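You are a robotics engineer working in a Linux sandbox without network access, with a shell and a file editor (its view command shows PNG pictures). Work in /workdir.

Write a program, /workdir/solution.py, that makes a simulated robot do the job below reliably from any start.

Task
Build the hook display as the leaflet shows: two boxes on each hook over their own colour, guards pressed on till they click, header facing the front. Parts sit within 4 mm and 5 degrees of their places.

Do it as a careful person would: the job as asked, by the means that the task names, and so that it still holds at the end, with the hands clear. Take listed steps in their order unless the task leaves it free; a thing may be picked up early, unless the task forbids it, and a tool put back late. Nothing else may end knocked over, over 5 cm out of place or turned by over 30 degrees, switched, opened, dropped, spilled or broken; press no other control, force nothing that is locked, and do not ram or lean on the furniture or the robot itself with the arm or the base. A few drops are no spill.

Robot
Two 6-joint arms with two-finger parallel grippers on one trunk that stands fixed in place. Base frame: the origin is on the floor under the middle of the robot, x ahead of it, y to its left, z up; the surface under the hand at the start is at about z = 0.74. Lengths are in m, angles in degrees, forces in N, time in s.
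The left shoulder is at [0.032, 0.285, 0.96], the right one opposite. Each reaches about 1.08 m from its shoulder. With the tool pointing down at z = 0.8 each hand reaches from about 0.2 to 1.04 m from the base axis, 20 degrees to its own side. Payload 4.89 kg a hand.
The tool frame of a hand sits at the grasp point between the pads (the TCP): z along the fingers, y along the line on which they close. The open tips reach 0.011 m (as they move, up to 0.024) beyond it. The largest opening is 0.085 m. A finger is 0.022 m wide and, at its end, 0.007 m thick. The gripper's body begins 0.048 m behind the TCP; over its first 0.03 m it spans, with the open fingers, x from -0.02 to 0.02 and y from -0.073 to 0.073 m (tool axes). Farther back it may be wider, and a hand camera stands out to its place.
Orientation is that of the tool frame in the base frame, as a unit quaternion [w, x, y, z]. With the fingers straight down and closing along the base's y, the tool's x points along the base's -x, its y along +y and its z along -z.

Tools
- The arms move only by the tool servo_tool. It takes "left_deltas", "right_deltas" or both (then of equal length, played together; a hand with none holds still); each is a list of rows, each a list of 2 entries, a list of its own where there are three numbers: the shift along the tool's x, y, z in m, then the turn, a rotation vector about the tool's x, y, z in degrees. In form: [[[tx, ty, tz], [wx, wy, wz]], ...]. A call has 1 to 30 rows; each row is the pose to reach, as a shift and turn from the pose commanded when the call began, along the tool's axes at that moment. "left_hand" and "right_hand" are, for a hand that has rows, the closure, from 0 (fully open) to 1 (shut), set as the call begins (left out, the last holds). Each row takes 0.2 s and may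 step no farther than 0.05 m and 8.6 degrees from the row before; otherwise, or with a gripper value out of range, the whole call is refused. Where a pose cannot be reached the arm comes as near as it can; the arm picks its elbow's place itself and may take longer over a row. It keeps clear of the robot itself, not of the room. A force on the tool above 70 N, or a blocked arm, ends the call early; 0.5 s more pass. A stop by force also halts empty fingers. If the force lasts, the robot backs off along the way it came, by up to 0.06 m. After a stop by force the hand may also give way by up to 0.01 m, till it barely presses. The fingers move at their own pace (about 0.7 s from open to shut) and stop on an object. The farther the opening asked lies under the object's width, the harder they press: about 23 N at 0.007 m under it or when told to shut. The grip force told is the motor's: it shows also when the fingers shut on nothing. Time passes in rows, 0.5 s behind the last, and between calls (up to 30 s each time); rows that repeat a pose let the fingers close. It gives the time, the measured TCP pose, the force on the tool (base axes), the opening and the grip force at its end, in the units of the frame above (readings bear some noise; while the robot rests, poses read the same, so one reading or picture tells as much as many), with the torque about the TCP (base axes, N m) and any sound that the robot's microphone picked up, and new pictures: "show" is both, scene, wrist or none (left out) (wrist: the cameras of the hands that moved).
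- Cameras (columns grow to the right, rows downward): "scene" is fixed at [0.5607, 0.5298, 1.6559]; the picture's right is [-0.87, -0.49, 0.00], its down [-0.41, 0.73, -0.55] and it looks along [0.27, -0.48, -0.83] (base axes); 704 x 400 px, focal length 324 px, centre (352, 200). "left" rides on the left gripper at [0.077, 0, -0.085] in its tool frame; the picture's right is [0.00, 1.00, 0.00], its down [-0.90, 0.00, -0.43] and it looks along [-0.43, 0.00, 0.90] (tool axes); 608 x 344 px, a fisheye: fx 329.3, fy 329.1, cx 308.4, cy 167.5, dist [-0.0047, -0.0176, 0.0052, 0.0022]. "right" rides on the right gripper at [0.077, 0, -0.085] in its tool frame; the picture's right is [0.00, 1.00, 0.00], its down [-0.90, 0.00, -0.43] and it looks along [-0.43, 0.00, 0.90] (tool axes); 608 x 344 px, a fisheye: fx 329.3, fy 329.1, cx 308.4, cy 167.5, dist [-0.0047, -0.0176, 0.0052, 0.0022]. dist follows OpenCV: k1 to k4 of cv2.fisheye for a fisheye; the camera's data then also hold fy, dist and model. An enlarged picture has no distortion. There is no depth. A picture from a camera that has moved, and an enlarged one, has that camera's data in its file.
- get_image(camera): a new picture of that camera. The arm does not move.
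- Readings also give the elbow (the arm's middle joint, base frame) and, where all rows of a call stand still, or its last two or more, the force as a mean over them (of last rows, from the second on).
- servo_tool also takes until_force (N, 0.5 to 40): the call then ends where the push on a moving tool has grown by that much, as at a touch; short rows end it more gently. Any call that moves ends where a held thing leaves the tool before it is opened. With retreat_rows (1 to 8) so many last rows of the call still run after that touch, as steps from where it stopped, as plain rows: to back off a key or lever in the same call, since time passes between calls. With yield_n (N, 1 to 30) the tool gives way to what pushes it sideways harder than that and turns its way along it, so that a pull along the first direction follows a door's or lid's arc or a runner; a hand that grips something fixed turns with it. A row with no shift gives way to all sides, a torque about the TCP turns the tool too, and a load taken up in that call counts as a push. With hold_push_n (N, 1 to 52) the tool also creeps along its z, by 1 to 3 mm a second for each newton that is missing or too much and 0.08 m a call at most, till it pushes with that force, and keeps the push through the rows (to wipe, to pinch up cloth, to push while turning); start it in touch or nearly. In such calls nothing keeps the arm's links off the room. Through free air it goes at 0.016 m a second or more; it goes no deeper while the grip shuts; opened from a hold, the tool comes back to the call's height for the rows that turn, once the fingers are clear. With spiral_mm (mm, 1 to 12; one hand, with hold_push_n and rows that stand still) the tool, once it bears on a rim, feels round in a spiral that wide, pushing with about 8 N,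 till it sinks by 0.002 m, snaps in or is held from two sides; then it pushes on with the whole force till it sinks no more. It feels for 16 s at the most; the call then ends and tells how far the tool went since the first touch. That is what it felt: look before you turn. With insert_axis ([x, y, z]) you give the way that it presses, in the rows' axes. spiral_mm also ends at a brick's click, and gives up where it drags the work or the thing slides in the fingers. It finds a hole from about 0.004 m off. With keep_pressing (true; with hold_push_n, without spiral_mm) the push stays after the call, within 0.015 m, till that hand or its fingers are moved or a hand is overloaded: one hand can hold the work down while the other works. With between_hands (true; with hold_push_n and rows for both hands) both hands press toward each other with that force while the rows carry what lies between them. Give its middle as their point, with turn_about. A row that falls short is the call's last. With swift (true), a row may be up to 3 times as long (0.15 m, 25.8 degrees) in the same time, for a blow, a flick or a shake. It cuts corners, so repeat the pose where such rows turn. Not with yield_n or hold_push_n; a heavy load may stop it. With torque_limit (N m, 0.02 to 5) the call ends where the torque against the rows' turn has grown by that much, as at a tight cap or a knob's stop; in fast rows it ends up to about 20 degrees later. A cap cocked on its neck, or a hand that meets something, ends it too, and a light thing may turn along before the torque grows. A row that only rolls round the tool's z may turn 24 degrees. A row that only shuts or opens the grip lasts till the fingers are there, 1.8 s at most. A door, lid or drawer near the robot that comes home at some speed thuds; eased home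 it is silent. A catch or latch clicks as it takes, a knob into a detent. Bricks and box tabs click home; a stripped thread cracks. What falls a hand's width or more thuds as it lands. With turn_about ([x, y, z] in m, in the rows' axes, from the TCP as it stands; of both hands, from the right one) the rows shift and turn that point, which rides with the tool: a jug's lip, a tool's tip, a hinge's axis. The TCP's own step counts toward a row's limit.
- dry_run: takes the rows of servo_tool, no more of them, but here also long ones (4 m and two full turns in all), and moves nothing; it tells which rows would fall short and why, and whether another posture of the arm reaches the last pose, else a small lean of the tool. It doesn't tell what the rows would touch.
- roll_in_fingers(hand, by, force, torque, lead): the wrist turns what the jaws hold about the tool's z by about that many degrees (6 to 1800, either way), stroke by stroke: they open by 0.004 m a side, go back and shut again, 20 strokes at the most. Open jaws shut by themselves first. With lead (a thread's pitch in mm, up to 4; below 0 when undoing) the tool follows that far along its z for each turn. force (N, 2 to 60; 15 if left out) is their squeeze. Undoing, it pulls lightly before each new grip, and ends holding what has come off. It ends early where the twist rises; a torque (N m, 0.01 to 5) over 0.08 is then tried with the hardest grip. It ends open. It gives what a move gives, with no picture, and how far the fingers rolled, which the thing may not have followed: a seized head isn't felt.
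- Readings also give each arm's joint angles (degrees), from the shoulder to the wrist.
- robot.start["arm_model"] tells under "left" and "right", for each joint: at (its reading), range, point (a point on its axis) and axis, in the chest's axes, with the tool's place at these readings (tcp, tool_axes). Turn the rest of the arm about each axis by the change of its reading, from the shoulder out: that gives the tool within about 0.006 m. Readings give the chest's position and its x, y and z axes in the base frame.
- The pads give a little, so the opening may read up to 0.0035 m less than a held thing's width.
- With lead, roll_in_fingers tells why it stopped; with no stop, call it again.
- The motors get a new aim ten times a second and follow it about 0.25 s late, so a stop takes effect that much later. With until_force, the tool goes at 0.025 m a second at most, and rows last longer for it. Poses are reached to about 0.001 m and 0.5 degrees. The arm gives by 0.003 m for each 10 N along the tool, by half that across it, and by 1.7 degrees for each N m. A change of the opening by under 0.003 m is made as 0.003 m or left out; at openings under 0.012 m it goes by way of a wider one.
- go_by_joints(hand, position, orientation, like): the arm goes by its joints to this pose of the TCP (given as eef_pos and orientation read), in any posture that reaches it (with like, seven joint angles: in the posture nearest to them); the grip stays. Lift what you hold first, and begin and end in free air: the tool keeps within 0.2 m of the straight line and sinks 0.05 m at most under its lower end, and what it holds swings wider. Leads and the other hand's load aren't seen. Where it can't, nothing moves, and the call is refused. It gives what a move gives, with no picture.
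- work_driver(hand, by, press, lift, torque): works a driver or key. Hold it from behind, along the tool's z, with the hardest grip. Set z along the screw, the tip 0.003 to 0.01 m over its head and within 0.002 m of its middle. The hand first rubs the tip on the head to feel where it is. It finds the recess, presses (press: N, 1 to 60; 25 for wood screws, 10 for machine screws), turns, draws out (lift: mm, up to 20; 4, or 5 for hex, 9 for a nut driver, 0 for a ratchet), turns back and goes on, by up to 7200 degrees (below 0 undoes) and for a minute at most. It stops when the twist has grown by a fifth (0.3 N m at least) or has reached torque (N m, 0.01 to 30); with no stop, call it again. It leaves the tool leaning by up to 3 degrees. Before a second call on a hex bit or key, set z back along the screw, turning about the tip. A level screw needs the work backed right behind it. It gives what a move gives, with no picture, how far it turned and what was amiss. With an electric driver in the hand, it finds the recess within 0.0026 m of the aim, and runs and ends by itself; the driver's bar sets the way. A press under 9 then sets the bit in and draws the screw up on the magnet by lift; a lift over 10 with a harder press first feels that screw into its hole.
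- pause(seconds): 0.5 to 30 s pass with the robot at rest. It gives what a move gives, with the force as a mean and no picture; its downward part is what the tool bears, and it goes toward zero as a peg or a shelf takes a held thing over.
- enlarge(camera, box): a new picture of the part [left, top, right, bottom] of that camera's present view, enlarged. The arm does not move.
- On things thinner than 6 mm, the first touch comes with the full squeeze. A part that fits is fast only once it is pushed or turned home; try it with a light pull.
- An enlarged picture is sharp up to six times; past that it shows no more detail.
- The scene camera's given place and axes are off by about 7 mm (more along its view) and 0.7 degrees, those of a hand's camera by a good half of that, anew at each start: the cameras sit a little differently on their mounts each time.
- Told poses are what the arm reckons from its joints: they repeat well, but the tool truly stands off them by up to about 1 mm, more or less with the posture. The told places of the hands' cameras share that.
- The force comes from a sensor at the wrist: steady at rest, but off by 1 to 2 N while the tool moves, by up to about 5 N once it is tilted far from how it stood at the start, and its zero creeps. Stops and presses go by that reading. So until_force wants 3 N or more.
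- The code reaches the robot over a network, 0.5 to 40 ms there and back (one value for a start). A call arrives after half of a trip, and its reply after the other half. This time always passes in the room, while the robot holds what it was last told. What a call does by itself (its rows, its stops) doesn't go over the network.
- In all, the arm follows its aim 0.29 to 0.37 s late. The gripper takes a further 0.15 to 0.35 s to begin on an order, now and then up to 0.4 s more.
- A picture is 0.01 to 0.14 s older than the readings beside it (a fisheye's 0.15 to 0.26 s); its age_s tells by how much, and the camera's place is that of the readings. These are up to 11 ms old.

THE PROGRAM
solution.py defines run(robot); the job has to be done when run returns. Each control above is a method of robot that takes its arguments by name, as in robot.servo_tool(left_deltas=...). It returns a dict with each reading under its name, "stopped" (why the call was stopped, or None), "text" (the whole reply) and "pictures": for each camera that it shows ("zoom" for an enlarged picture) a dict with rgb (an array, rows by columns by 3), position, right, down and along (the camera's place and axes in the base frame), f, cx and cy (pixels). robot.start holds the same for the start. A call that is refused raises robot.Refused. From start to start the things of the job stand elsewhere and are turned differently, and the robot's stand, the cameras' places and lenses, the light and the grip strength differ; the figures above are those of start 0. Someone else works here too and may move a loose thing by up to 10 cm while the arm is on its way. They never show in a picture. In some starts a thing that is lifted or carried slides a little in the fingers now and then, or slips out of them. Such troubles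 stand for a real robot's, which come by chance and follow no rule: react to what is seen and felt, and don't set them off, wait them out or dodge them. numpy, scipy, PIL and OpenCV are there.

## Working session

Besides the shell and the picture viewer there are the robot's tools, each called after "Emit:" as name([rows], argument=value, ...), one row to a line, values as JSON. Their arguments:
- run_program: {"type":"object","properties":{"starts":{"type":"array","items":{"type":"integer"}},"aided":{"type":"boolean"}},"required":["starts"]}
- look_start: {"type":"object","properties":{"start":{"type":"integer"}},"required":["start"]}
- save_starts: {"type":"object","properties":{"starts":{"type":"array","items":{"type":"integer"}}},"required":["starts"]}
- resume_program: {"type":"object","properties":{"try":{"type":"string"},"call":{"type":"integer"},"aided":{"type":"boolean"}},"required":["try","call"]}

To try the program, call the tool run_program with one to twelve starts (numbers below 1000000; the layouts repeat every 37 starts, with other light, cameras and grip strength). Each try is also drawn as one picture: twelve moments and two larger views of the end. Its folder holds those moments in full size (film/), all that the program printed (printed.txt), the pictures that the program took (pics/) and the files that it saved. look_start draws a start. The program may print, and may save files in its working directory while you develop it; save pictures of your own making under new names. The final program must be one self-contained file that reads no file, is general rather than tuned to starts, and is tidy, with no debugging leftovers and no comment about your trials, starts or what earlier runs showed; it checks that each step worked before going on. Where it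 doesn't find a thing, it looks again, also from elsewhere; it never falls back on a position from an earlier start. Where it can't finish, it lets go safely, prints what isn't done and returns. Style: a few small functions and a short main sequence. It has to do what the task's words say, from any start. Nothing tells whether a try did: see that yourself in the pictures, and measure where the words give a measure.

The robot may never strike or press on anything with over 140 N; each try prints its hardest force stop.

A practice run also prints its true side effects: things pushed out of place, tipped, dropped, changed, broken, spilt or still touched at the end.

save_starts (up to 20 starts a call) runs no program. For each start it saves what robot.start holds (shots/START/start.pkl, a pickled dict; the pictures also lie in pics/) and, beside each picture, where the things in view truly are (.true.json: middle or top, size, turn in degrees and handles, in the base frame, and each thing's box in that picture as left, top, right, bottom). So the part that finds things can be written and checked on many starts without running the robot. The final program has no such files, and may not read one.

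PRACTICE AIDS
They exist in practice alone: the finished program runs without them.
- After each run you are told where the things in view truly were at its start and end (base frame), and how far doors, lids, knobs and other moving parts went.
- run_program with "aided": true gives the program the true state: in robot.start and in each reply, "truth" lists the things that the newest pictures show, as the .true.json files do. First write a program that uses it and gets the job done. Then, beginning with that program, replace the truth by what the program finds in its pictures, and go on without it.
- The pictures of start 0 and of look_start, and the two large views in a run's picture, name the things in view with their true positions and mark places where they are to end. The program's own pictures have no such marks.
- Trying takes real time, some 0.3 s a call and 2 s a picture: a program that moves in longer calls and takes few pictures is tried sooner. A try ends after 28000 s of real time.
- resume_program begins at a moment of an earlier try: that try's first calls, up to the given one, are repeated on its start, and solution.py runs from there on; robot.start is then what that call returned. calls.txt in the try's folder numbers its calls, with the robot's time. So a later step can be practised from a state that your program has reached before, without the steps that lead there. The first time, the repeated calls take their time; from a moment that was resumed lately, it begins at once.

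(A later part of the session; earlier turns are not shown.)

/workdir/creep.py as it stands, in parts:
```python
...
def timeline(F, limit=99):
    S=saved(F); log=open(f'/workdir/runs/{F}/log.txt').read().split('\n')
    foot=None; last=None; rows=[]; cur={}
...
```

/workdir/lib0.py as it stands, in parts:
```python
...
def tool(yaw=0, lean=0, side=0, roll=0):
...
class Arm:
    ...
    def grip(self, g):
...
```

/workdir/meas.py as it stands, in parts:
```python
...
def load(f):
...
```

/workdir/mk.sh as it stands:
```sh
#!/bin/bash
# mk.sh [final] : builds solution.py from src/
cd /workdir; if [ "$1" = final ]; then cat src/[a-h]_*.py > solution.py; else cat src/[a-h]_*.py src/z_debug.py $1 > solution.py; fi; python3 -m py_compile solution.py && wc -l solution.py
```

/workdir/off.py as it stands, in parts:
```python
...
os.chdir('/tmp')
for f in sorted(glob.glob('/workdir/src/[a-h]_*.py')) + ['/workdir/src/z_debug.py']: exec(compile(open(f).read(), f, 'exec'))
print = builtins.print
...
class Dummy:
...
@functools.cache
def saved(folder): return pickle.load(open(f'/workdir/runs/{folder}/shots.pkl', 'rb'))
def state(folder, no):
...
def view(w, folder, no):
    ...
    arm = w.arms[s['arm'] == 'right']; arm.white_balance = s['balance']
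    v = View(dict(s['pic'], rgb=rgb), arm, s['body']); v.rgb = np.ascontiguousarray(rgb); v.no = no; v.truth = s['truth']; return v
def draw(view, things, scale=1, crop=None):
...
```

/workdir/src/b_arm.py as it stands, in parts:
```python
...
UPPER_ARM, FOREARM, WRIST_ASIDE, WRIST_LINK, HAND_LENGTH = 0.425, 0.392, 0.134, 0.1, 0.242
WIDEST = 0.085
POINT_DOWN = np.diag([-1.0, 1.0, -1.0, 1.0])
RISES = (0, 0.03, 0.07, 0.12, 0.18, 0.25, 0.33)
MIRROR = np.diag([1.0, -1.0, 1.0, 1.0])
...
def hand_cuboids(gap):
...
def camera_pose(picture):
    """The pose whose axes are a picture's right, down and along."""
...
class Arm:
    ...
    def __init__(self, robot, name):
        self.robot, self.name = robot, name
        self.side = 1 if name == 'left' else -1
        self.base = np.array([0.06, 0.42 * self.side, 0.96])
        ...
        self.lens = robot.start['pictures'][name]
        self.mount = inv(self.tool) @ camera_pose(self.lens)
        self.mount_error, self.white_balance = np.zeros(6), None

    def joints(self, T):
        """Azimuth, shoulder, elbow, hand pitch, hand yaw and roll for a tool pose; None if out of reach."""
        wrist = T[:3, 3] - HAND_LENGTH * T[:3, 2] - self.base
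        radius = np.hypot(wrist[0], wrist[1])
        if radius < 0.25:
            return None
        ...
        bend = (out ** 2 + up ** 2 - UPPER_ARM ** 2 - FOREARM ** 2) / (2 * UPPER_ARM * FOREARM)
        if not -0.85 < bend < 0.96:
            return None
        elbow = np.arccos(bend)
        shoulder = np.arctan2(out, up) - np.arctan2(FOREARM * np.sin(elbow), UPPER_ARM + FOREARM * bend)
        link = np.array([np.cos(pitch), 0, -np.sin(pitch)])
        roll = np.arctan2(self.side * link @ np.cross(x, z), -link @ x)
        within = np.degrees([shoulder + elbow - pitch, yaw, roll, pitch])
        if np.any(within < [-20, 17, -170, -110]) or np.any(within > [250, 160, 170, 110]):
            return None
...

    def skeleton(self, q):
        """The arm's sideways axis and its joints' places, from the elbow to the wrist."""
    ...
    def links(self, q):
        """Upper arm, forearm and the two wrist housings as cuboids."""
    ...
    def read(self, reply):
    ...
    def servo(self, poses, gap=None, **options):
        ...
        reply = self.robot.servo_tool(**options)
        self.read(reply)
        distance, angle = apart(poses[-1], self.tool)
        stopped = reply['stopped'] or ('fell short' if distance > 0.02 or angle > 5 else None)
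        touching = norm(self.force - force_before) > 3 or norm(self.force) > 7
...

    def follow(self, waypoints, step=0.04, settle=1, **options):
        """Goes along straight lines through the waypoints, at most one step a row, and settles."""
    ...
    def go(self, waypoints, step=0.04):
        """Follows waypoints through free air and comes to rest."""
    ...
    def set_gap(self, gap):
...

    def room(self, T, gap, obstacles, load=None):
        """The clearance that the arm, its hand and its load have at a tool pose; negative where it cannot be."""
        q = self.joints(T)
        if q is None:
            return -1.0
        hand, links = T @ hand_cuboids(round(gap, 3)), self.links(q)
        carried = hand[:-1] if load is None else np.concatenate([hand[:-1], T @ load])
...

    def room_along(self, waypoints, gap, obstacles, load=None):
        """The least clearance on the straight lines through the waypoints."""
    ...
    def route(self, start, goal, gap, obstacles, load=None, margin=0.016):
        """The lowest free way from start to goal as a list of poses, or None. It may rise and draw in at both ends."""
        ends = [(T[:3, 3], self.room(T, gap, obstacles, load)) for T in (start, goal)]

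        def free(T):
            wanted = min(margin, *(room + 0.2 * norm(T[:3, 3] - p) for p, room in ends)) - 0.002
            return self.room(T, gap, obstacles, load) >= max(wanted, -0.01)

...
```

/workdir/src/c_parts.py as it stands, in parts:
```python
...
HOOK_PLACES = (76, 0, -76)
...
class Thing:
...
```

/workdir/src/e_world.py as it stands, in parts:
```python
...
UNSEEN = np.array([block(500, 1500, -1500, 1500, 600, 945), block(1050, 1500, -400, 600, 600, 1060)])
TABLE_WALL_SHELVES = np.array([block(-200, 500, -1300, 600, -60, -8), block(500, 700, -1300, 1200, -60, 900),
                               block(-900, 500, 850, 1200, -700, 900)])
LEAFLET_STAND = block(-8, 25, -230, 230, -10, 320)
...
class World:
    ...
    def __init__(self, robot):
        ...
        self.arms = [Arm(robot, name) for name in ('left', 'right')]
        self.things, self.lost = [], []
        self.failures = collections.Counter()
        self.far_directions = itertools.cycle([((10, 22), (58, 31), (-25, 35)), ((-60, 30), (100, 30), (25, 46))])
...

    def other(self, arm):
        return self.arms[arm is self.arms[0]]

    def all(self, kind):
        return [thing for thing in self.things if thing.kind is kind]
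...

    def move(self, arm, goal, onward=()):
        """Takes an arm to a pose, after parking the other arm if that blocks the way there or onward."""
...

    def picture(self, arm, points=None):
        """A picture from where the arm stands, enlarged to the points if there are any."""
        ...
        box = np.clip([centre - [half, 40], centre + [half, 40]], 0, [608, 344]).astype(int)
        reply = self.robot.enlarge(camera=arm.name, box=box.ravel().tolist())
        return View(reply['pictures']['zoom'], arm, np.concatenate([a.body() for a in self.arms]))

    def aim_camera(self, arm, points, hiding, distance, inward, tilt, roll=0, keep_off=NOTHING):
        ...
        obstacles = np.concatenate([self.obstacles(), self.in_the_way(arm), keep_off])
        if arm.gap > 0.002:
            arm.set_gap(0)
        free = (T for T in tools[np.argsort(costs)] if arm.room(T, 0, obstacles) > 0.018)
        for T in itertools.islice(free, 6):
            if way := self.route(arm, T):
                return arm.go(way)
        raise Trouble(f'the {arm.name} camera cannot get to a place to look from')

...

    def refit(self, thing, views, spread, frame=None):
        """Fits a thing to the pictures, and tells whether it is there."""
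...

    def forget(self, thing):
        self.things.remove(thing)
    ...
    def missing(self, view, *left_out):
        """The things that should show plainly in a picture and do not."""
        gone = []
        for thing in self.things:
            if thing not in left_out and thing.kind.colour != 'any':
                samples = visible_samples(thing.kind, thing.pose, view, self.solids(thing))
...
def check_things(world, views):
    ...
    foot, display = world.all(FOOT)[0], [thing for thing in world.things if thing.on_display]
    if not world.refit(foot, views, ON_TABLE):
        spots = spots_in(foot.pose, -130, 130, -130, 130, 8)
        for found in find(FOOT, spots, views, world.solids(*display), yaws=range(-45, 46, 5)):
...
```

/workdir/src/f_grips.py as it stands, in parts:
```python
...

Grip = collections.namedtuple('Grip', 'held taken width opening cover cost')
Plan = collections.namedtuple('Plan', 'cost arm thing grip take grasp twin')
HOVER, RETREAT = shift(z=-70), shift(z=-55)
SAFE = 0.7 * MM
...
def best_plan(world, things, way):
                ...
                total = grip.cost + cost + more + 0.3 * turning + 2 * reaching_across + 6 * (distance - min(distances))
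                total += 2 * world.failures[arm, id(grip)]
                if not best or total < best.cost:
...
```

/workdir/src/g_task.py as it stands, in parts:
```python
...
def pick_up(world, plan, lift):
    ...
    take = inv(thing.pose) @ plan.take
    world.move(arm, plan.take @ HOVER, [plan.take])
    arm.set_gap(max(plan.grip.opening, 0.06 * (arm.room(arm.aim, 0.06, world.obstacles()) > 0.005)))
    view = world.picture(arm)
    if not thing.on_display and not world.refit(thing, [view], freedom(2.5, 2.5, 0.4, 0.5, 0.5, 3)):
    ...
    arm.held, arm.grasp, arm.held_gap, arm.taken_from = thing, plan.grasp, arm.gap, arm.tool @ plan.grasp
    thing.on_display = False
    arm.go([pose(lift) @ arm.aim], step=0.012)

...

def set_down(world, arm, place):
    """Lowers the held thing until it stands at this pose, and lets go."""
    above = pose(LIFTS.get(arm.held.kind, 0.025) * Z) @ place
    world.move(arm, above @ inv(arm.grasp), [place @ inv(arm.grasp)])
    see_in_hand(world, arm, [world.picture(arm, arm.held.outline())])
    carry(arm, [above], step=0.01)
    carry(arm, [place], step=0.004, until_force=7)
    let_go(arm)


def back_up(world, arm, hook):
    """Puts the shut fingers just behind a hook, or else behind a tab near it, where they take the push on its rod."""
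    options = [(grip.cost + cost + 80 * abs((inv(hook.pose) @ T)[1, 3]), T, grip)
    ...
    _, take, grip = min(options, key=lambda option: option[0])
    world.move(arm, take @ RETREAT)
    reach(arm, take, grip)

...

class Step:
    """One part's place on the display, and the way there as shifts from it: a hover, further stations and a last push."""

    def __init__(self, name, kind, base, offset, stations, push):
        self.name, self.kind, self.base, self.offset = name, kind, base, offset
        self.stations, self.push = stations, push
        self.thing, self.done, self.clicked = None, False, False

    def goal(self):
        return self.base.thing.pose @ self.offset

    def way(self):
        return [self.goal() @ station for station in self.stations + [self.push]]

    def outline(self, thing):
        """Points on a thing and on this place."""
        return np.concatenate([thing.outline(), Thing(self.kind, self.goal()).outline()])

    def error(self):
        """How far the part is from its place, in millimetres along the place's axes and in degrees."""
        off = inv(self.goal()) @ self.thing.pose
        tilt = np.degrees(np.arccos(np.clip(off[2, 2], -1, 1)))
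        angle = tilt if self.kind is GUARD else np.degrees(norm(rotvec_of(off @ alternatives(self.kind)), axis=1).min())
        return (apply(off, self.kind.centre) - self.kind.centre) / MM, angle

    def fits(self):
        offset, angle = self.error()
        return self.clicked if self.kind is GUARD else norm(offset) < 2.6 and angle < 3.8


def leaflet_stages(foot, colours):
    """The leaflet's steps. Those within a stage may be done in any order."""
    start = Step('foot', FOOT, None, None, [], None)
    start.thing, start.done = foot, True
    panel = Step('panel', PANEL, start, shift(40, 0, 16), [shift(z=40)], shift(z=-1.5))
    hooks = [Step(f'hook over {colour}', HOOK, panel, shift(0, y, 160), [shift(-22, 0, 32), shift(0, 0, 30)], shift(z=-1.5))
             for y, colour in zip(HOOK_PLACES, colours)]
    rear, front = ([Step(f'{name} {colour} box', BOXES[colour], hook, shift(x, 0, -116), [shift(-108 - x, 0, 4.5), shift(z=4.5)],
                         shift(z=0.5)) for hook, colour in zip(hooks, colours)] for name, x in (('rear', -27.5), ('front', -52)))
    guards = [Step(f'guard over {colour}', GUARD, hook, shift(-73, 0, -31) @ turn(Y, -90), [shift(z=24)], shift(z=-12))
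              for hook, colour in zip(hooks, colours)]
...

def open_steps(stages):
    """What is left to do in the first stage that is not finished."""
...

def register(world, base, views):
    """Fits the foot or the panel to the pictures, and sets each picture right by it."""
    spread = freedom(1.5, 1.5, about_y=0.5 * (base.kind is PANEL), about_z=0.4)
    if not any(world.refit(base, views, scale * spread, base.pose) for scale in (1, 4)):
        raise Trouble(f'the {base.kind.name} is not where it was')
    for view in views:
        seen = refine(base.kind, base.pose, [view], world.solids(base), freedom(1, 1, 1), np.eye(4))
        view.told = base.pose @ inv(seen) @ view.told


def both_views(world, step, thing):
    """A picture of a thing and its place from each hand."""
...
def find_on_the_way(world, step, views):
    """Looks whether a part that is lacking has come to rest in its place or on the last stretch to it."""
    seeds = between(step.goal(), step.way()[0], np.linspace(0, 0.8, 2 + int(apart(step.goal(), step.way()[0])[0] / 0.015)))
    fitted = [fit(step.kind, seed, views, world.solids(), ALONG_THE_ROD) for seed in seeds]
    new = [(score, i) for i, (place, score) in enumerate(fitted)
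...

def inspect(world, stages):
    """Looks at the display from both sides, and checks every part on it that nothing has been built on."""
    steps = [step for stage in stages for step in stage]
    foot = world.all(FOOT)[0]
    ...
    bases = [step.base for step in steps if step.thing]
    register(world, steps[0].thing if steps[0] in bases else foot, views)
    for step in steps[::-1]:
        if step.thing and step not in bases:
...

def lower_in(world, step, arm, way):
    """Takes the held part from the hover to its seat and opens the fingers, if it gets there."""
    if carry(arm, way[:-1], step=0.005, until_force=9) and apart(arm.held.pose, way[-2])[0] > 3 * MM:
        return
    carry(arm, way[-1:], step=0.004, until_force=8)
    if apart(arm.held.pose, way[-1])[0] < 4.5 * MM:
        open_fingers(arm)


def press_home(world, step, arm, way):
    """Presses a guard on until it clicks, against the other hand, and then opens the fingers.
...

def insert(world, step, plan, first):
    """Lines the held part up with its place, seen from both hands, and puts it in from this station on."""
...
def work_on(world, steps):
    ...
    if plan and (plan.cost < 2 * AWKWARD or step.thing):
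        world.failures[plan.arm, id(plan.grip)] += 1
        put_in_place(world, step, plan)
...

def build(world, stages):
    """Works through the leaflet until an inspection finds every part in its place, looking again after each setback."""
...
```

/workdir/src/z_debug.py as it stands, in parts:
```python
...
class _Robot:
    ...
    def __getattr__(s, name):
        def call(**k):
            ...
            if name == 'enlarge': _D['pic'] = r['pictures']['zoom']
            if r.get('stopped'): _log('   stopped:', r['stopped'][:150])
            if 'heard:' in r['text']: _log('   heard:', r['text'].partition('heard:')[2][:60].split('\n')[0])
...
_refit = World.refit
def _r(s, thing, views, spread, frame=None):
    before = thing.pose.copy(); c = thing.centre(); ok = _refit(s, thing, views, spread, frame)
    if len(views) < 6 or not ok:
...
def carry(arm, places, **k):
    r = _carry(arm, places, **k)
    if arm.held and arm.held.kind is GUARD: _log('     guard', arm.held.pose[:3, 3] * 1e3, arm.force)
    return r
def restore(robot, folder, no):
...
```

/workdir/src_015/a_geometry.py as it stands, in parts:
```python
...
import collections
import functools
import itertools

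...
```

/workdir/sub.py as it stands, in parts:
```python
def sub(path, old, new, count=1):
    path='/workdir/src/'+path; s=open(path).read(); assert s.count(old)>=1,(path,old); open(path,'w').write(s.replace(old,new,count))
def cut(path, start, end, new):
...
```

```bash
cd /workdir && cat > exp.py <<'E'

def _run(robot):
    w, stages = restore(robot, '019_start38', 107)
    arm = w.arms[1]; step = stages[1][2]; out = []
    for dx, dy in ((0, 0), (1, 0), (2, 0), (0, 0), (-1, 0), (1, 1), (1, -1), (1, 2), (1, -2)):
        see_in_hand(w, arm, both_views(w, step, arm.held))
        G = shift(dx, dy) @ step.goal(); hover = step.way()[0]
        carry(arm, [G @ shift(z=30), G @ shift(z=22)], step=0.008, settle=2); f0 = arm.force; line = []
        for z in (17, 13, 10, 7, 4, 1):
            carry(arm, [G @ shift(z=z)], step=0.004)
            e = (inv(step.goal()) @ arm.held.pose)[:3, 3] * 1e3
            line.append('%s%s' % (e, np.round(arm.force - f0).astype(int)))
            if norm(arm.force - f0) > 6: break
        carry(arm, [G @ shift(z=30), hover], step=0.008)
        _log('TRIAL', dx, dy, ' '.join(line))
E
./mk.sh exp.py
```

```text
1667 solution.py
```

Emit:
resume_program(try="019_start38", call=107, aided=true)

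```text
start 38: the program ran to its end; ended at 292 s after 49 calls; force stops 0; side effects: hd hook2 is still touched; picture: runs/021_start38/film.png
truly, at the start (base frame, m): peg panel middle [1.012, -0.428, 0.835], turned -103.0 degrees; header sign middle [1.042, 0.027, 0.768], turned -66.0 degrees; display hook middle [0.878, -0.357, 0.779], turned -90.0 degrees; lens wipes box middle [0.726, 0.152, 0.787], turned -90.0 degrees; lens wipes box middle [0.797, 0.193, 0.787], turned -78.0 degrees; display hook middle [0.878, -0.407, 0.779], turned -90.0 degrees; shoe wipes box middle [0.875, 0.315, 0.787], turned -94.0 degrees; shoe wipes box middle [0.904, 0.082, 0.787], turned -118.0 degrees; display hook middle [0.878, -0.457, 0.779], turned -90.0 degrees; stain wipes box middle [0.74, 0.079, 0.787], turned -101.0 degrees; stain wipes box middle [0.945, 0.191, 0.787], turned -119.0 degrees; tip guard middle [0.685, -0.274, 0.75], turned -61.0 degrees; tip guard middle [0.731, -0.288, 0.75], turned 106.0 degrees; tip guard middle [0.784, -0.332, 0.75], turned -80.0 degrees; hook rest middle [0.906, -0.407, 0.768], turned -90.0 degrees; display foot middle [0.845, -0.1, 0.763], turned -90.0 degrees
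truly, at the end (base frame, m): peg panel middle [0.869, -0.1, 0.873], turned -91.0 degrees; header sign middle [1.042, 0.027, 0.768], turned -66.0 degrees; display hook middle [0.823, -0.022, 0.912], turned -91.0 degrees; lens wipes box middle [0.726, 0.152, 0.787], turned -90.0 degrees; lens wipes box middle [0.797, 0.193, 0.787], turned -78.0 degrees; display hook middle [0.822, -0.097, 0.916], turned -91.0 degrees; shoe wipes box middle [0.875, 0.315, 0.787], turned -94.0 degrees; shoe wipes box middle [0.904, 0.082, 0.787], turned -118.0 degrees; display hook middle [0.821, -0.173, 0.924], turned -90.0 degrees; stain wipes box middle [0.74, 0.079, 0.787], turned -101.0 degrees; stain wipes box middle [0.945, 0.191, 0.787], turned -119.0 degrees; tip guard middle [0.685, -0.274, 0.75], turned -61.0 degrees; tip guard middle [0.731, -0.288, 0.75], turned 106.0 degrees; tip guard middle [0.784, -0.332, 0.75], turned -80.0 degrees; display foot middle [0.845, -0.1, 0.763], turned -90.0 degrees; hook rest middle [0.906, -0.407, 0.768], turned -90.0 degrees
Traceback (most recent call last):
  File "solution.py", line 1649, in run
    try: _run(_Robot(robot)); builtins.print(_score(robot))
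         ~~~~^^^^^^^^^^^^^^^
  File "solution.py", line 1658, in _run
    see_in_hand(w, arm, both_views(w, step, arm.held))
                        ~~~~~~~~~~^^^^^^^^^^^^^^^^^^^
  File "solution.py", line 1334, in both_views
    register(world, world.all(FOOT if step.kind is PANEL else PANEL)[0], views)
    ~~~~~~~~^^^^^^^^^^^^^^^^^^^^^^^^^^^^^^^^^^^^^^^^^^^^^^^^^^^^^^^^^^^^^^^^^^^
  File "solution.py", line 1325, in register
    raise Trouble(f'the {base.kind.name} is not where it was')
<run_path>.Trouble: the panel is not where it was

 ...  | real 414 s
```

```bash
cd /workdir && cat runs/021_start38/log.txt | cut -c1-330
```

```text
109   0s    refit panel [108, 109] q 0.90 ok [0.2 0.3 0. ] [ 0.  -0.2 -0.2] E [ 0.  -0.2 -0.1] tilt 1
109   0s    refit hook [108, 109] q 0.90 ok [ 0.4 -1.1 -0.7] [ 0.4 -0.3 -0.2] E [-0.4 -1.3  0.7] tilt 91
114 246s TRIAL 0 0 [ 0.   0.3 17.6][1 0 1] [ 0.9 -0.7 14.4][3 0 3] [ 0.3 -0.6 14.5][ 3 -2 10]
116 246s    refit panel [115, 116] q 0.90 ok [-0.   0.2 -0. ] [-0.   0.1  0.1] E [-0.   0.  -0.1] tilt 1
116 246s    refit hook [115, 116] q 0.89 ok [-0.1  0.4 -0.5] [ 0.8 -1.8 -0.3] E [ 0.2 -1.1 -0. ] tilt 93
124 257s TRIAL 1 0 [ 1.   0.3 15.7][-1 -1  1] [ 0.9  0.7 13.6][-1  0  0] [ 1.  -0.2  9.4][-1  0  0] [ 1.  -0.2  7. ][-1  0  0] [ 1.1 -0.2  3.7][-2 -1  0] [ 1.  -0.2  0.7][-1 -1  1]
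126 257s    refit panel [125, 126] q 0.94 ok [-0.4 -0.3 -0. ] [-0.   0.2  0.1] E [-0.4 -0.2 -0.1] tilt 1
126 257s    refit hook [125, 126] q 0.88 ok [-0.3 -0.5  0.1] [0.4 0.1 0.3] E [-0.5 -1.1  0.1] tilt 91
134 269s TRIAL 2 0 [ 2.4  0.4 16.6][0 0 0] [ 2.3  0.1 12.4][0 0 0] [ 1.3 -0.1 10.4][0 0 1] [ 2.3 -0.2  6.3][0 0 0] [ 2.2 -0.   4.5][-1  0  0] [ 2.2 -0.3  1.5][-1 -1  0]
136 269s    refit panel [135, 136] q 0.94 ok [ 1. -0.  0.] [ 0.   0.5 -0. ] E [-0.5 -0.3  0.9] tilt 0
136 269s    refit hook [135, 136] q 0.90 ok [ 0.  -0.1 -0.3] [ 0.6  0.3 -0. ] E [ 0.1 -0.8 -0.1] tilt 91
144 280s TRIAL 0 0 [ 0.2  0.2 16.7][0 0 0] [-0.   0.  13.1][0 0 0] [-0.   0.2 10. ][-1  0  0] [-0.1  0.1  6.6][ 0  0 -1] [-0.  -0.1  4.5][0 0 0] [0.1 0.  0.4][0 0 0]
146 280s    refit panel [145, 146] q 0.93 ok [-0.8  0.1 -0. ] [-0.  -0.2  0.2] E [-1.3 -0.2  0.9] tilt 0
146 280s    refit hook [145, 146] q 0.90 ok [ 0.5 -0.1  0.8] [ 0.5  0.3 -0. ] E [-0.5 -1.4  0.3] tilt 91
154 292s TRIAL -1 0 [-0.8  0.2 17.6][ 0 -1  0] [-0.3 -0.3 12.7][2 0 0] [-0.7  0.4  9.7][3 0 0] [-0.8 -0.   7.1][3 0 0] [-0.6 -0.3  3.5][4 0 1] [-0.5  0.3  1.6][ 4 -1  0]
156 292s    refit panel [155, 156] q 0.18 FAILED [0. 0. 0.] [ 0. -0. -0.] E [ 14.7  -0.2 -27.1] tilt 10
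156 292s    refit panel [155, 156] q 0.34 FAILED [0. 0. 0.] [ 0. -0. -0.] E [ 14.7  -0.2 -27.1] tilt 10
```

```bash
cd /workdir && cat > /tmp/t.py <<'E'
exec(open('/workdir/off.py').read())
np.set_printoptions(precision=2,suppress=True,linewidth=200)
F='019_start10'
w,st=state(F,167); a=w.arms[1]
q=a.joints(a.tool); print(a.tool[:3], np.degrees(q)); print([p for p in a.skeleton(q)[1:]])
L=a.links(q)
for t in w.things+[None]:
    C=w.furniture if t is None else t.cuboids()
    c=[clearance(L[i:i+1],C,0.08) for i in range(4)]
    if min(c)<0.08: print(t and t.kind.name,np.array(c)*1e3)
print([(t.kind.name,(t.centre()*1e3).astype(int).tolist()) for t in w.things if t.kind in (FOOT,PANEL,HOOK,REST,HOLDER)])
for j in Dummy.start['arm_model']['right']['joints'] if 'joints' in Dummy.start['arm_model']['right'] else Dummy.start['arm_model']['right']: print(j if not isinstance(j,dict) else (j['at'],j['range']))
E
python3 /tmp/t.py; grep -n "blocked" runs/0*/log.txt runs/0*/printed.txt | grep -v Setback | cut -c1-170 | head
```

```text
[[ 0.12  0.37  0.92  0.8 ]
 [ 0.46 -0.84  0.28 -0.54]
 [ 0.88  0.39 -0.27  0.84]] [-33.73  57.95 101.64 -65.82  41.81 137.78]
[array([ 0.36, -0.62,  1.19]), array([ 0.47, -0.7 ,  0.82]), array([ 0.55, -0.58,  0.82]), array([ 0.58, -0.61,  0.91])]
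None [80.   80.   76.24 51.27]
[('foot', [845, -103, 762]), ('panel holder', [1012, -322, 753]), ('hook rest', [879, -382, 768]), ('panel', [885, -93, 846]), ('hook', [828, -532, 844]), ('hook', [779, -167, 762]), ('hook', [796, -166, 762])]
at
range
point
axis
slides
tcp
tool_axes
runs/019_start10/log.txt:81:167 426s    stopped: stopped in row 30 (right hand): the arm was blocked (forearm on something outside); the commanded pose is now the measure
runs/008_start10/printed.txt:25:[ 0.0164 -0.0019 -0.0315] [0.2 0.3 0.9] (['the right forearm leant on something, up to 83 N', 'hardest press of base, trunk or arm so far:
runs/008_start10/printed.txt:29:[ 0.0169  0.0003 -0.0329] [ 0.2 -0.7  0.5] (['the right forearm leant on something, up to 83 N', 'hardest press of base, trunk or arm so f
runs/008_start10/printed.txt:30:[ 0.0166  0.0009 -0.0336] [ 0.9 -0.3 -1. ] (['the right forearm leant on something, up to 44 N', 'hardest press of base, trunk or arm so f
runs/008_start10/printed.txt:33:[ 0.0166  0.0017 -0.0355] [-0.3  0.  -0.5] (['the right forearm leant on something, up to 80 N', 'hardest press of base, trunk or arm so f
runs/008_start10/printed.txt:37:[ 0.0167  0.0033 -0.0382] [ 0.4 -0.4 -0.2] (['the right forearm leant on something, up to 80 N', 'hardest press of base, trunk or arm so f
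runs/008_start12/printed.txt:17:[ 0.0016 -0.0032 -0.0321] [-1.   0.1  0.2] (['the right forearm leant on something, up to 82 N', 'hardest press of base, trunk or arm so f
runs/008_start12/printed.txt:21:[ 0.0023 -0.0019 -0.0328] [-0.6  0.1 -0.1] (['the right forearm leant on something, up to 83 N', 'hardest press of base, trunk or arm so f
runs/008_start12/printed.txt:24:[ 0.0024 -0.0004 -0.0341] [-0.1 -0.3  0.2] (['the right forearm leant on something, up to 83 N', 'hardest press of base, trunk or arm so f
runs/008_start12/printed.txt:27:[ 0.0026  0.0007 -0.0348] [-0.1 -0.3 -0.5] (['the right forearm leant on something, up to 82 N', 'hardest press of base, trunk or arm so f
```

```bash
cd /workdir && python3 -c "
import cv2,numpy as np
a=[cv2.imread('runs/019_start10/film/%s.png'%n) for n in ('05_379s','06_649s')]+[cv2.imread('start0/pics/000_scene.png')]
print([x.shape for x in a])
a=[cv2.resize(x,(760,int(760*x.shape[0]/x.shape[1]))) for x in a]; h=max(x.shape[0] for x in a)
cv2.imwrite('v/m.png',np.hstack([np.pad(x,((0,h-x.shape[0]),(0,0),(0,0))) for x in (a[0],a[2])]))
import pickle; s=pickle.load(open('shots/0/start.pkl','rb')); print(s['arm_model']['right']['range'], s['arm_model']['right']['at'])
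"; grep -n "leant\|side effects\|hardest" runs/019_start10/printed.txt | head -3 | cut -c1-300
```

```text
[(400, 640, 3), (400, 640, 3), (400, 704, 3)]
[[-170.0, 170.0], [-95.0, 112.0], [0.0, 0.0], [2.0, 164.0], [-66.0, 273.0], [-170.0, 170.0], [-175.0, 175.0]] [8.43, 19.83, 0.0, 81.11, 100.96, 89.99, 8.45]
```

View /workdir/v/m.png

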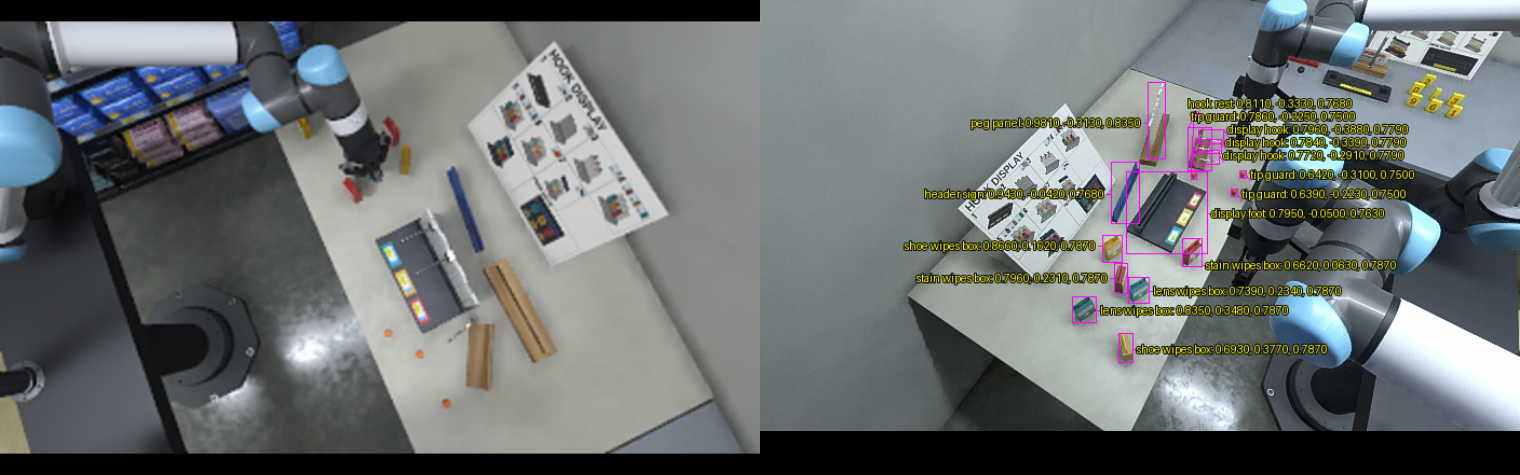

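```bash
cd /workdir && python3 -c "
import cv2,numpy as np,pickle
ims=[]
for n in (0,10):
    s=pickle.load(open(f'shots/{n}/start.pkl','rb')); p=s['pictures']['scene']; im=cv2.resize(np.ascontiguousarray(p['rgb'][...,::-1]),None,fx=2.4,fy=2.4,interpolation=cv2.INTER_CUBIC)
    R=np.array([p['right'],p['down'],p['along']]); o=np.array(p['position'])
    for x in np.arange(-0.2,1.31,0.2):
        for y in (-0.6,-0.7,-0.8,-1.0,-1.2):
            c=R@(np.array([x,y,0.74])-o); u=(c[:2]/c[2]*p['f']+[p['cx'],p['cy']])*2.4
            cv2.circle(im,tuple(u.astype(int).tolist()),3,(255,0,255),-1)
            if y in(-0.6,-1.0): cv2.putText(im,'%.1f,%.1f'%(x,y),tuple((u+4).astype(int).tolist()),0,0.45,(0,255,255),1)
    ims.append(im[:480,700:])
cv2.imwrite('v/m.png',np.vstack(ims))
"
```

```text
(no output)
```

View /workdir/v/m.png

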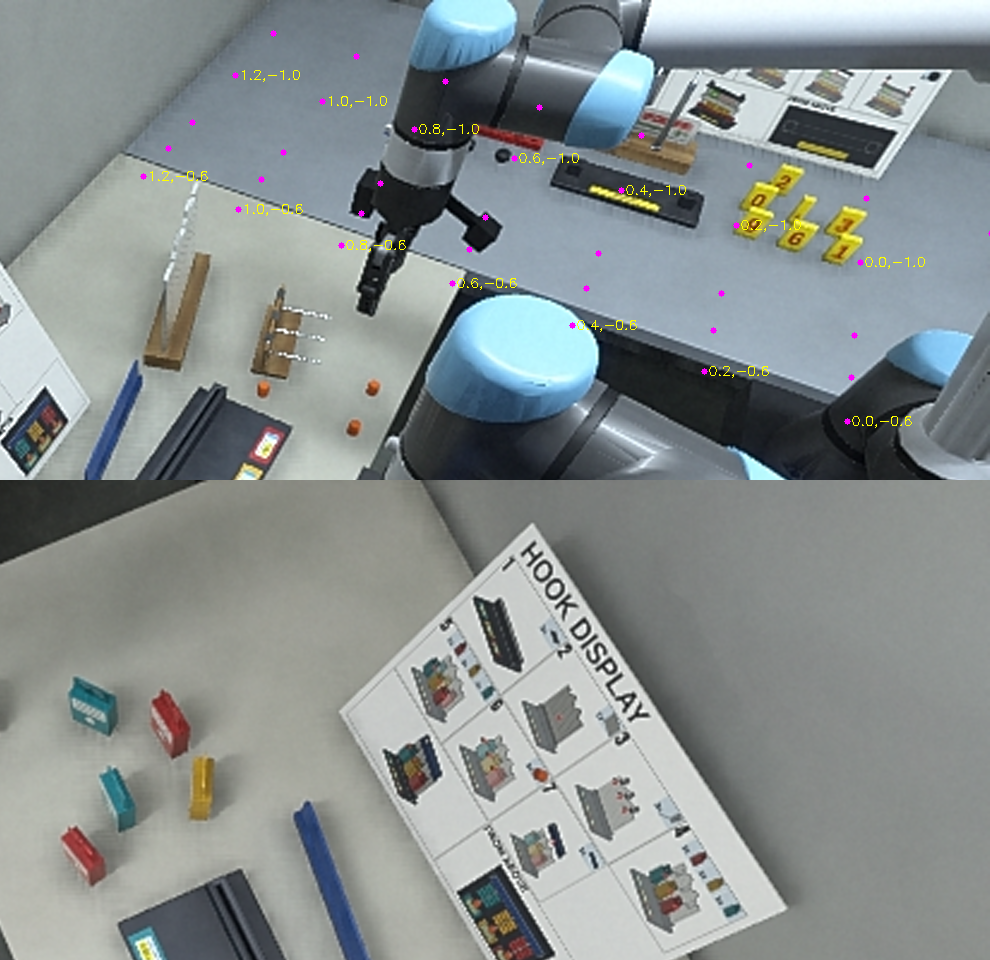

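```bash
cd /workdir && cp -r src src_019 && cat > /tmp/e.py <<'E'
import sys; sys.path.insert(0,'/workdir')
from sub import *
B='b_arm.py'
sub(B,"WIDEST = 0.085\n","WIDEST = 0.085\nCAMERA_PLACE = np.array([0.077, 0, -0.085])\n")
sub(B,"""        self.robot, self.name = robot, name
""","""        self.robot, self.name, self.other = robot, name, None
""")
sub(B,"""        self.mount = inv(self.tool) @ camera_pose(self.lens)
""","""        self.mount = pose(CAMERA_PLACE, rotvec_of(inv(self.tool) @ camera_pose(self.lens)))
""")
sub(B,'''    def joints(self, T):
        """Azimuth, shoulder, elbow, hand pitch, hand yaw and roll for a tool pose; None if out of reach."""''',
'''    def joints(self, T, reserve=0):
        """Azimuth, shoulder, elbow, hand pitch, hand yaw and roll for a tool pose.

        None if it is out of reach, or leaves a joint less than reserve degrees from its limit.
        """''')
sub(B,"        if radius < 0.25:","        if radius < 0.23 + 0.005 * reserve:")
sub(B,"        if not -0.85 < bend < 0.96:\n            return None\n        elbow = np.arccos(bend)\n","        elbow = np.arccos(np.clip(bend, -1, 1))\n")
sub(B,"""        within = np.degrees([shoulder + elbow - pitch, yaw, roll, pitch])
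        if np.any(within < [-20, 17, -170, -110]) or np.any(within > [250, 160, 170, 110]):""",
"""        angles = np.degrees([elbow, shoulder + elbow - pitch, yaw, roll, pitch])
        if np.any(angles - reserve < [12, -24, 13, -174, -114]) or np.any(angles + reserve > [152, 254, 164, 174, 114]):""")
sub(B,"""        self.read(reply)
        distance""","""        self.read(reply)
        self.other.read(reply)
        distance""")
sub(B,'''    def room(self, T, gap, obstacles, load=None):
        """The clearance that the arm, its hand and its load have at a tool pose; negative where it cannot be."""
        q = self.joints(T)''','''    def room(self, T, gap, obstacles, load=None, reserve=4):
        """The clearance that the arm, its hand and its load have at a tool pose; negative where it cannot be."""
        q = self.joints(T, reserve)''')
sub(B,"""        ends = [(T[:3, 3], self.room(T, gap, obstacles, load)) for T in (start, goal)]
""","""        ends = [(T[:3, 3], self.room(T, gap, obstacles, load, 0)) for T in (start, goal)]
        if ends[0][1] == -1 or ends[1][1] < -0.003:
            return None
""")
sub(B,"return self.room(T, gap, obstacles, load) >= max","return self.room(T, gap, obstacles, load, 0) >= max")
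sub(B,"            return -1.0\n","            return -np.inf\n")
sub(B,"if ends[0][1] == -1 or ends[1][1] < -0.003:","if ends[0][1] < -0.01 or ends[1][1] < -0.003:")

W='e_world.py'
sub(W,"""TABLE_WALL_SHELVES = np.array([block(-200, 500, -1300, 600, -60, -8), block(500, 700, -1300, 1200, -60, 900),
                               block(-900, 500, 850, 1200, -700, 900)])""",
"""TABLE_AND_WALL = [block(-200, 500, -600, 600, -60, -8), block(500, 700, -1400, 1200, -60, 900)]
SIDE_BENCH_AND_SHELVES = [block(-1200, 500, -1400, -590, -700, 15), block(-1200, 0, -1400, -760, 0, 330),
                          block(-900, 500, 850, 1200, -700, 900)]
ROOM = np.array(TABLE_AND_WALL + SIDE_BENCH_AND_SHELVES)""")
sub(W,"TABLE_WALL_SHELVES","ROOM",9)
sub(W,"""        self.things, self.lost = [], []
""","""        self.arms[0].other, self.arms[1].other = self.arms[::-1]
        self.things, self.lost = [], []
""")
cut(W,"    def other(self, arm):","    def all(self","")
cut(W,"    def move(self, arm, goal","    def picture(",'''    def set_gap(self, arm, gap):
        """Opens or shuts empty fingers, provided that they have room for it where they are."""
        rooms = (arm.room(arm.aim, g, self.obstacles(), reserve=0) for g in np.linspace(gap, arm.gap, 3, endpoint=False))
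        if abs(arm.gap - gap) > 2 * MM and min(rooms) > 4 * MM:
            arm.set_gap(gap)

    def move(self, arm, goal, onward=()):
        """Takes an arm to a pose, after parking the other arm if that blocks the way there or onward."""
        clear = arm.room_along([goal, *onward], WIDEST, self.in_the_way(arm)) > -0.002
        way = clear and self.route(arm, goal)
        if not way and not arm.other.held:
            self.park(arm.other)
            way = self.route(arm, goal)
        if not way:
            raise Trouble(f'the {arm.name} arm has no free way')
        arm.go(way)

    def park(self, arm):
        """Takes an empty hand home. If it is hemmed in, it first feels its way back and up."""
        for _ in range(3):
            if way := self.route(arm, arm.home):
                return arm.go(way)
            arm.follow([shift(z=20) @ arm.aim @ shift(z=-25)], step=0.005, until_force=8)
        raise Trouble(f'the {arm.name} arm has no free way back')

''')
sub(W,"""        reply = self.robot.enlarge(camera=arm.name, box=box.ravel().tolist())
        return View(reply['pictures']['zoom'], arm,""","""        picture = self.robot.enlarge(camera=arm.name, box=box.ravel().tolist())['pictures']['zoom']
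        return View(dict(picture, position=apply(arm.tool, CAMERA_PLACE)), arm,""")
sub(W,"""        if arm.gap > 0.002:
            arm.set_gap(0)
        free = (T for T in tools[np.argsort(costs)] if arm.room(T, 0, obstacles) > 0.018)
        for T in itertools.islice(free, 6):
            if way := self.route(arm, T):
                return arm.go(way)
""","""        self.set_gap(arm, 0)
        free = (T for T in tools[np.argsort(costs)] if arm.room(T, arm.gap, obstacles) > 0.018)
        for T in itertools.islice(free, 6):
            if way := self.route(arm, T):
                arm.go(way)
                return self.set_gap(arm, 0)
""")
cut(W,"    def refit(self","    def forget(",'''    def refit(self, thing, views, spread, frame=None, least=None):
        """Fits a thing to the pictures, and tells whether it is there."""
        place, score = fit(thing.kind, thing.pose, views, self.solids(thing), spread, frame)
        there = score > (least or thing.kind.least)
        if there:
            self.relocate(thing, place)
        return there

''')
sub(W,'''        """The things that should show plainly in a picture and do not."""''','''        """The things on the table that should show plainly in a picture and do not."""''')
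sub(W,"            if thing not in left_out and thing.kind.colour != 'any':","            if thing not in left_out and thing.kind.colour != 'any' and (thing.kind is FOOT or not thing.on_display):")
sub(W,"    if not world.refit(foot, views, ON_TABLE):\n","    if not world.refit(foot, views, ON_TABLE, least=0.7):\n")
import re
for f in ('e_world.py','f_grips.py','g_task.py'):
    p='/workdir/src/'+f; s=open(p).read(); s=re.sub(r'(self|world)\.other\((plan\.arm|arm)\)',r'\2.other',s); open(p,'w').write(s)

G='f_grips.py'
cut(G,"Grip = collections","HOVER, RETREAT",'''@dataclasses.dataclass(eq=False)
class Grip:
    """A way to hold a part: the tool's pose in the part's frame once it is held, and as it arrives to take it."""
    held: np.ndarray
    taken: np.ndarray
    width: float
    opening: float
    cover: float
    cost: float


Plan = collections.namedtuple('Plan', 'cost arm thing grip take grasp twin')
''')
sub(G,"total += 2 * world.failures[arm, id(grip)]","total += 2 * max(0, world.failures[arm, grip] - 1)")
sub('a_geometry.py',"import functools\n","import dataclasses\nimport functools\n")

T='g_task.py'
sub(T,"id(plan.grip)","plan.grip",9)
sub(T,"""    world.move(arm, plan.take @ HOVER, [plan.take])
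    arm.set_gap(max(plan.grip.opening, 0.06 * (arm.room(arm.aim, 0.06, world.obstacles()) > 0.005)))
""","""    if arm.room(plan.take @ HOVER, arm.gap, world.obstacles()) < 5 * MM:
        world.set_gap(arm, plan.grip.opening)
    world.move(arm, plan.take @ HOVER, [plan.take])
    world.set_gap(arm, max(plan.grip.opening, 0.06))
""")
sub(T,"    thing.on_display = False\n    arm.go([pose(lift)","    arm.go([pose(lift)")
cut(T,"def set_down(","def back_up(",'''def set_down(world, arm, place):
    """Lowers the held thing until it stands at this pose, and lets go."""
    if not arm.held.on_display:
        above = pose(LIFTS.get(arm.held.kind, 0.025) * Z) @ place
        world.move(arm, above @ inv(arm.grasp), [place @ inv(arm.grasp)])
        see_in_hand(world, arm, [world.picture(arm, arm.held.outline())])
        carry(arm, [above], step=0.01)
    carry(arm, [place], step=0.004, until_force=7)
    let_go(arm)


''')
sub(T,"    world.move(arm, take @ RETREAT)\n","    world.set_gap(arm, 0)\n    world.move(arm, take @ RETREAT)\n")
cut(T,"class Step:","def open_steps(",'''class Step:
    """One part's place on the display, and the way there as shifts from it: a hover, further stations and a last push.

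    From the last station on, the part stays on the display if it is let go. Boxes work their way forward on the rods
    with each later step, so they are hung a lead of some millimetres to the rear.
    """

    def __init__(self, name, kind, base, offset, stations, lead=0.0):
        self.name, self.kind, self.base, self.offset = name, kind, base, offset
        self.stations, self.lead = stations, lead
        self.thing, self.done, self.clicked = None, False, False

    def goal(self):
        return self.base.thing.pose @ self.offset

    def approach(self):
        """The shifts that are left to go through. A part that sits amiss only has to be lifted a little."""
        stations = self.stations
        if self.thing and self.kind is not GUARD:
            stations = [shift(z=max(0, self.error()[0][2])) @ stations[-2], *stations[-2:]]
        return shift(x=self.lead) @ np.array(stations)

    def outline(self, thing):
        """Points on a thing, on this place and, for a guard, on its hook."""
        things = [thing, Thing(self.kind, self.goal())] + [self.base.thing] * (self.kind is GUARD)
        return np.concatenate([thing.outline() for thing in things])

    def error(self):
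        """How far the part is from its place, in millimetres along the place's axes and in degrees."""
        off = inv(self.goal()) @ self.thing.pose
        tilt = np.degrees(np.arccos(np.clip(off[2, 2], -1, 1)))
        angle = tilt if self.kind is GUARD else np.degrees(norm(rotvec_of(off @ alternatives(self.kind)), axis=1).min())
        return (apply(off, self.kind.centre) - self.kind.centre) / MM, angle

    def fits(self):
        offset, angle = self.error()
        return self.clicked if self.kind is GUARD else norm(offset - np.clip(offset[0], 0, self.lead) * X) < 3.2 and angle < 3.8


def leaflet_stages(foot, colours):
    """The leaflet's steps. Those within a stage may be done in any order.

    The panel leans forward against its stop, so what goes over its top is aimed a little to the rear, where it gives.
    """
    start = Step('foot', FOOT, None, None, [])
    start.thing, start.done = foot, True
    panel = Step('panel', PANEL, start, shift(40, 0, 16), [shift(z=z) for z in (40, 10, -1.5)])
    hooks = [Step(f'hook over {colour}', HOOK, panel, shift(0, y, 160), [shift(-22, 0, 32)] + [shift(1.3, 0, z) for z in (30, 9, -1.5)])
             for y, colour in zip(HOOK_PLACES, colours)]
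    rear, front = ([Step(f'{name} {colour} box', BOXES[colour], hook, shift(x, 0, -115.3),
                         [shift(-110 - x, 0, 4), shift(z=4), shift(z=1.5)], lead) for hook, colour in zip(hooks, colours)]
                   for name, x, lead in (('rear', -27.5, 3.0), ('front', -52, 2.6)))
    guards = [Step(f'guard over {colour}', GUARD, hook, shift(-73, 0, -31) @ turn(Y, -90), [shift(z=24), shift(z=-12)])
              for hook, colour in zip(hooks, colours)]
    header = Step('header', HEADER, panel, shift(z=165), [shift(0.7, 0, z) for z in (24, 7, -1)])
    return [[panel], hooks, rear, front, guards, [header]]


''')
cut(T,"def register(","def both_views(",'''def register(world, base, views):
    """Fits the foot or the panel to the pictures, and sets each picture right by it. A larger shift has to fit well."""
    spread = freedom(0.6, 0.6, about_y=0.4 * (base.kind is PANEL), about_z=0.25)
    if not any(world.refit(base, views, scale * spread, base.pose, least) for scale, least in ((1, 0.7), (3, 0.7), (8, 0.7), (1, 0.42))):
        raise Trouble(f'the {base.kind.name} is not where it was')
    for view in views:
        seen = refine(base.kind, base.pose, [view], world.solids(base), freedom(1, 1, 1), np.eye(4))
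        view.told = base.pose @ inv(seen) @ view.told


''')
sub(T,"""    seeds = between(step.goal(), step.way()[0], np.linspace(0, 0.8, 2 + int(apart(step.goal(), step.way()[0])[0] / 0.015)))
""","""    hover = step.stations[0]
    seeds = step.goal() @ between(np.eye(4), hover, np.linspace(0, 0.8, 2 + int(norm(hover[:3, 3]) / 0.015)))
""")
sub(T,"""    register(world, steps[0].thing if steps[0] in bases else foot, views)
""","""    register(world, steps[0].thing if steps[0] in bases else foot, views)
""")
cut(T,"def lower_in(","def press_home(",'''def lower_in(world, step, arm, way):
    """Takes the held part from the hover to its seat and opens the fingers, unless it is stopped early on."""
    if not carry(arm, way[:-1], step=0.005, settle=0, until_force=9) or apart(arm.held.pose, way[-2])[0] < 3 * MM:
        carry(arm, way[-1:], step=0.004, until_force=9)
        open_fingers(arm)


''')
cut(T,"def insert(","def build(",'''def insert(world, step, plan, stations):
    """Lines the held part up with its place, seen from both hands, and puts it in."""
    arm, seat = plan.arm, press_home if step.kind is GUARD else lower_in
    for miss in ((0, 0), (0, 0), (1, 1), (-1, -1), (1, -1), (-1, 1)):
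        tools = step.goal() @ stations @ plan.twin @ inv(arm.grasp)
        busy = np.concatenate([T @ hand_cuboids(letting_go(plan.grip)) for T in (*tools, tools[-1] @ RETREAT)])
        direction = (25, 62) if step.kind is HEADER else (75, 50)
        world.aim_camera(arm.other, step.outline(arm.held), world.solids(arm.held), 0.3, *direction, keep_off=busy)
        if not see_in_hand(world, arm, both_views(world, step, arm.held)):
            raise Trouble(f'the {step.kind.name} does not show in the fingers')
        way = list(step.goal() @ shift(*miss) @ stations @ plan.twin)
        seat(world, step, arm, way)
        if not arm.held:
            return
        print(f'The {step.name} met resistance; lining it up again.')
        carry(arm, [T for T in way[-2::-1] if apart(T, way[0])[0] <= apart(arm.held.pose, way[0])[0]], step=0.008)
    raise Trouble(f'the {step.kind.name} does not go in')


def put_in_place(world, step, plan):
    """Takes a part to its place, puts it in and looks at how it sits."""
    arm, thing, stations = plan.arm, plan.thing, step.approach()
    if step.thing:
        pick_up(world, plan, step.goal()[:3, 2] * stations[-2, 2, 3])
    else:
        pick_up(world, plan, LIFTS.get(step.kind, 0.02) * Z)
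        tools = step.goal() @ stations @ plan.twin @ inv(arm.grasp)
        world.move(arm, tools[0], tools[1:])
    insert(world, step, plan, stations)
    thing.on_display, step.thing = True, thing
    if step.clicked:
        thing.pose = step.goal() @ plan.twin
    withdraw(arm)
    free_hands(world)
    check(world, step, both_views(world, step, thing))
    if not step.thing:
        raise Trouble(f'the {step.kind.name} is not in its place')


def work_on(world, steps):
    """Does whichever of these steps is the easiest, or sets a part down so that it can be taken better."""
    options = []
    for step in steps:
        things = [step.thing] if step.thing else [thing for thing in world.all(step.kind) if not thing.on_display]
        way = [*(step.goal() @ step.approach()[:-1]), step.goal() @ shift(x=step.lead)]
        if things:
            options.append((best_plan(world, things, way), step, things[0], way))
            if options[-1][0] and options[-1][0].cost < EASY:
                break
    if not options:
        raise Trouble(f'no {steps[0].kind.name} has been found')
    plan, step, thing, way = min(options, key=lambda option: option[0].cost if option[0] else np.inf)
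    if plan and (plan.cost < 2 * AWKWARD or step.thing):
        world.failures[plan.arm, plan.grip] += 1
        put_in_place(world, step, plan)
    elif not step.thing:
        plan, place = staging(world, thing, way)
        world.failures[plan.arm, plan.grip] += 1
        pick_up(world, plan, LIFTS.get(step.kind, 0.02) * Z)
        set_down(world, plan.arm, place @ plan.twin)
    else:
        raise Trouble(f'there is no grip on the {step.name}')
    world.failures[plan.arm, plan.grip] -= 1


''')
sub(T,"""            else:
                inspect(world, stages)
""","""            else:
                for step in itertools.chain(*stages):
                    step.lead = min(step.lead, 0.7)
                inspect(world, stages)
""")
Zd='z_debug.py'
sub(Zd,"def _r(s, thing, views, spread, frame=None):","def _r(s, thing, views, spread, frame=None, least=None):")
sub(Zd,"_refit(s, thing, views, spread, frame)","_refit(s, thing, views, spread, frame, least)")
sub(Zd,"    if arm.held and arm.held.kind is GUARD: _log('     guard', arm.held.pose[:3, 3] * 1e3, arm.force)\n",
"    if arm.held and (arm.held.kind is GUARD or r): _log('     at', (arm.held.pose - places[-1])[:3, 3] * 1e3, arm.force, arm.held.pose[:3, 3] * 1e3)\n")
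sub(Zd,"_log('   stopped:', r['stopped'][:150])","_log('   stopped:', r['stopped'][11:95])")
E
python3 /tmp/e.py && sed -i "s/v = View(dict(s\['pic'\], rgb=rgb), arm/v = View(dict(s['pic'], rgb=rgb, position=apply(s['tools'][s['arm']], CAMERA_PLACE)), arm/" off.py && ./mk.sh && grep -n "\.way()\|\.other(\|\.push" src/*.py
```

```text
1696 solution.py
```

```bash
cd /workdir && cat > bias.py <<'E'
exec(open('/workdir/off.py').read())
import re
np.set_printoptions(precision=2,suppress=True,linewidth=200)
D=collections.defaultdict(list)
for F in sorted(os.listdir('/workdir/runs')):
    if not F.startswith(sys.argv[1]) or not os.path.exists(f'/workdir/runs/{F}/shots.pkl'): continue
    S=saved(F); col=S['states'][-1]['colours']; shots=S['shots']; insp=-99
    for l in open(f'/workdir/runs/{F}/log.txt'):
        no=int(l.split()[0])
        if 'INSPECT' in l: insp=no
        m=re.search(r'CHECK (rear|front) (\w+) box \[(.*?)\]',l)
        if not m: continue
        e=np.array(m[3].split(),float); T=[s for s in shots if s['no']<=no]
        foot=[t for s in T for t in s['truth'] or [] if t['name']=='display foot'][-1]
        G=inv(pose(foot['centre'])@turn(Z,foot['yaw']+90)); place=np.array([12.5 if m[1]=='rear' else -12,HOOK_PLACES[col.index(m[2])],84])
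        P=[apply(G,np.array(t['centre']))*1e3-place for s in T[-2:] for t in s['truth'] or [] if t['name'].endswith('box')]
        p=min(P,key=norm) if P else None
        if p is not None and norm(p)<10: D[m[1],no-insp<14].append(np.concatenate([e-p,p]))
for k,v in D.items(): v=np.array(v); print(k,len(v),'meas-true',v[:,:3].mean(0),'sd',v[:,:3].std(0),'true mean',v[:,3:].mean(0),'sd',v[:,3:].std(0))
E
python3 bias.py 019
```

```text
('rear', False) 78 meas-true [-0.65 -0.48  1.14] sd [0.78 0.46 0.54] true mean [-0.54  0.41 -0.  ] sd [0.92 0.57 0.  ]
('front', False) 43 meas-true [-0.01 -0.56  0.71] sd [0.42 0.54 0.71] true mean [-0.41  0.61 -0.  ] sd [0.64 0.55 0.  ]
('front', True) 114 meas-true [-0.22 -0.74  1.08] sd [0.47 0.56 0.48] true mean [-1.04  0.59 -0.04] sd [1.67 0.53 0.2 ]
('rear', True) 116 meas-true [-0.66 -0.62  1.02] sd [0.77 0.44 0.35] true mean [-1.54  0.5  -0.  ] sd [1.57 0.54 0.  ]
```

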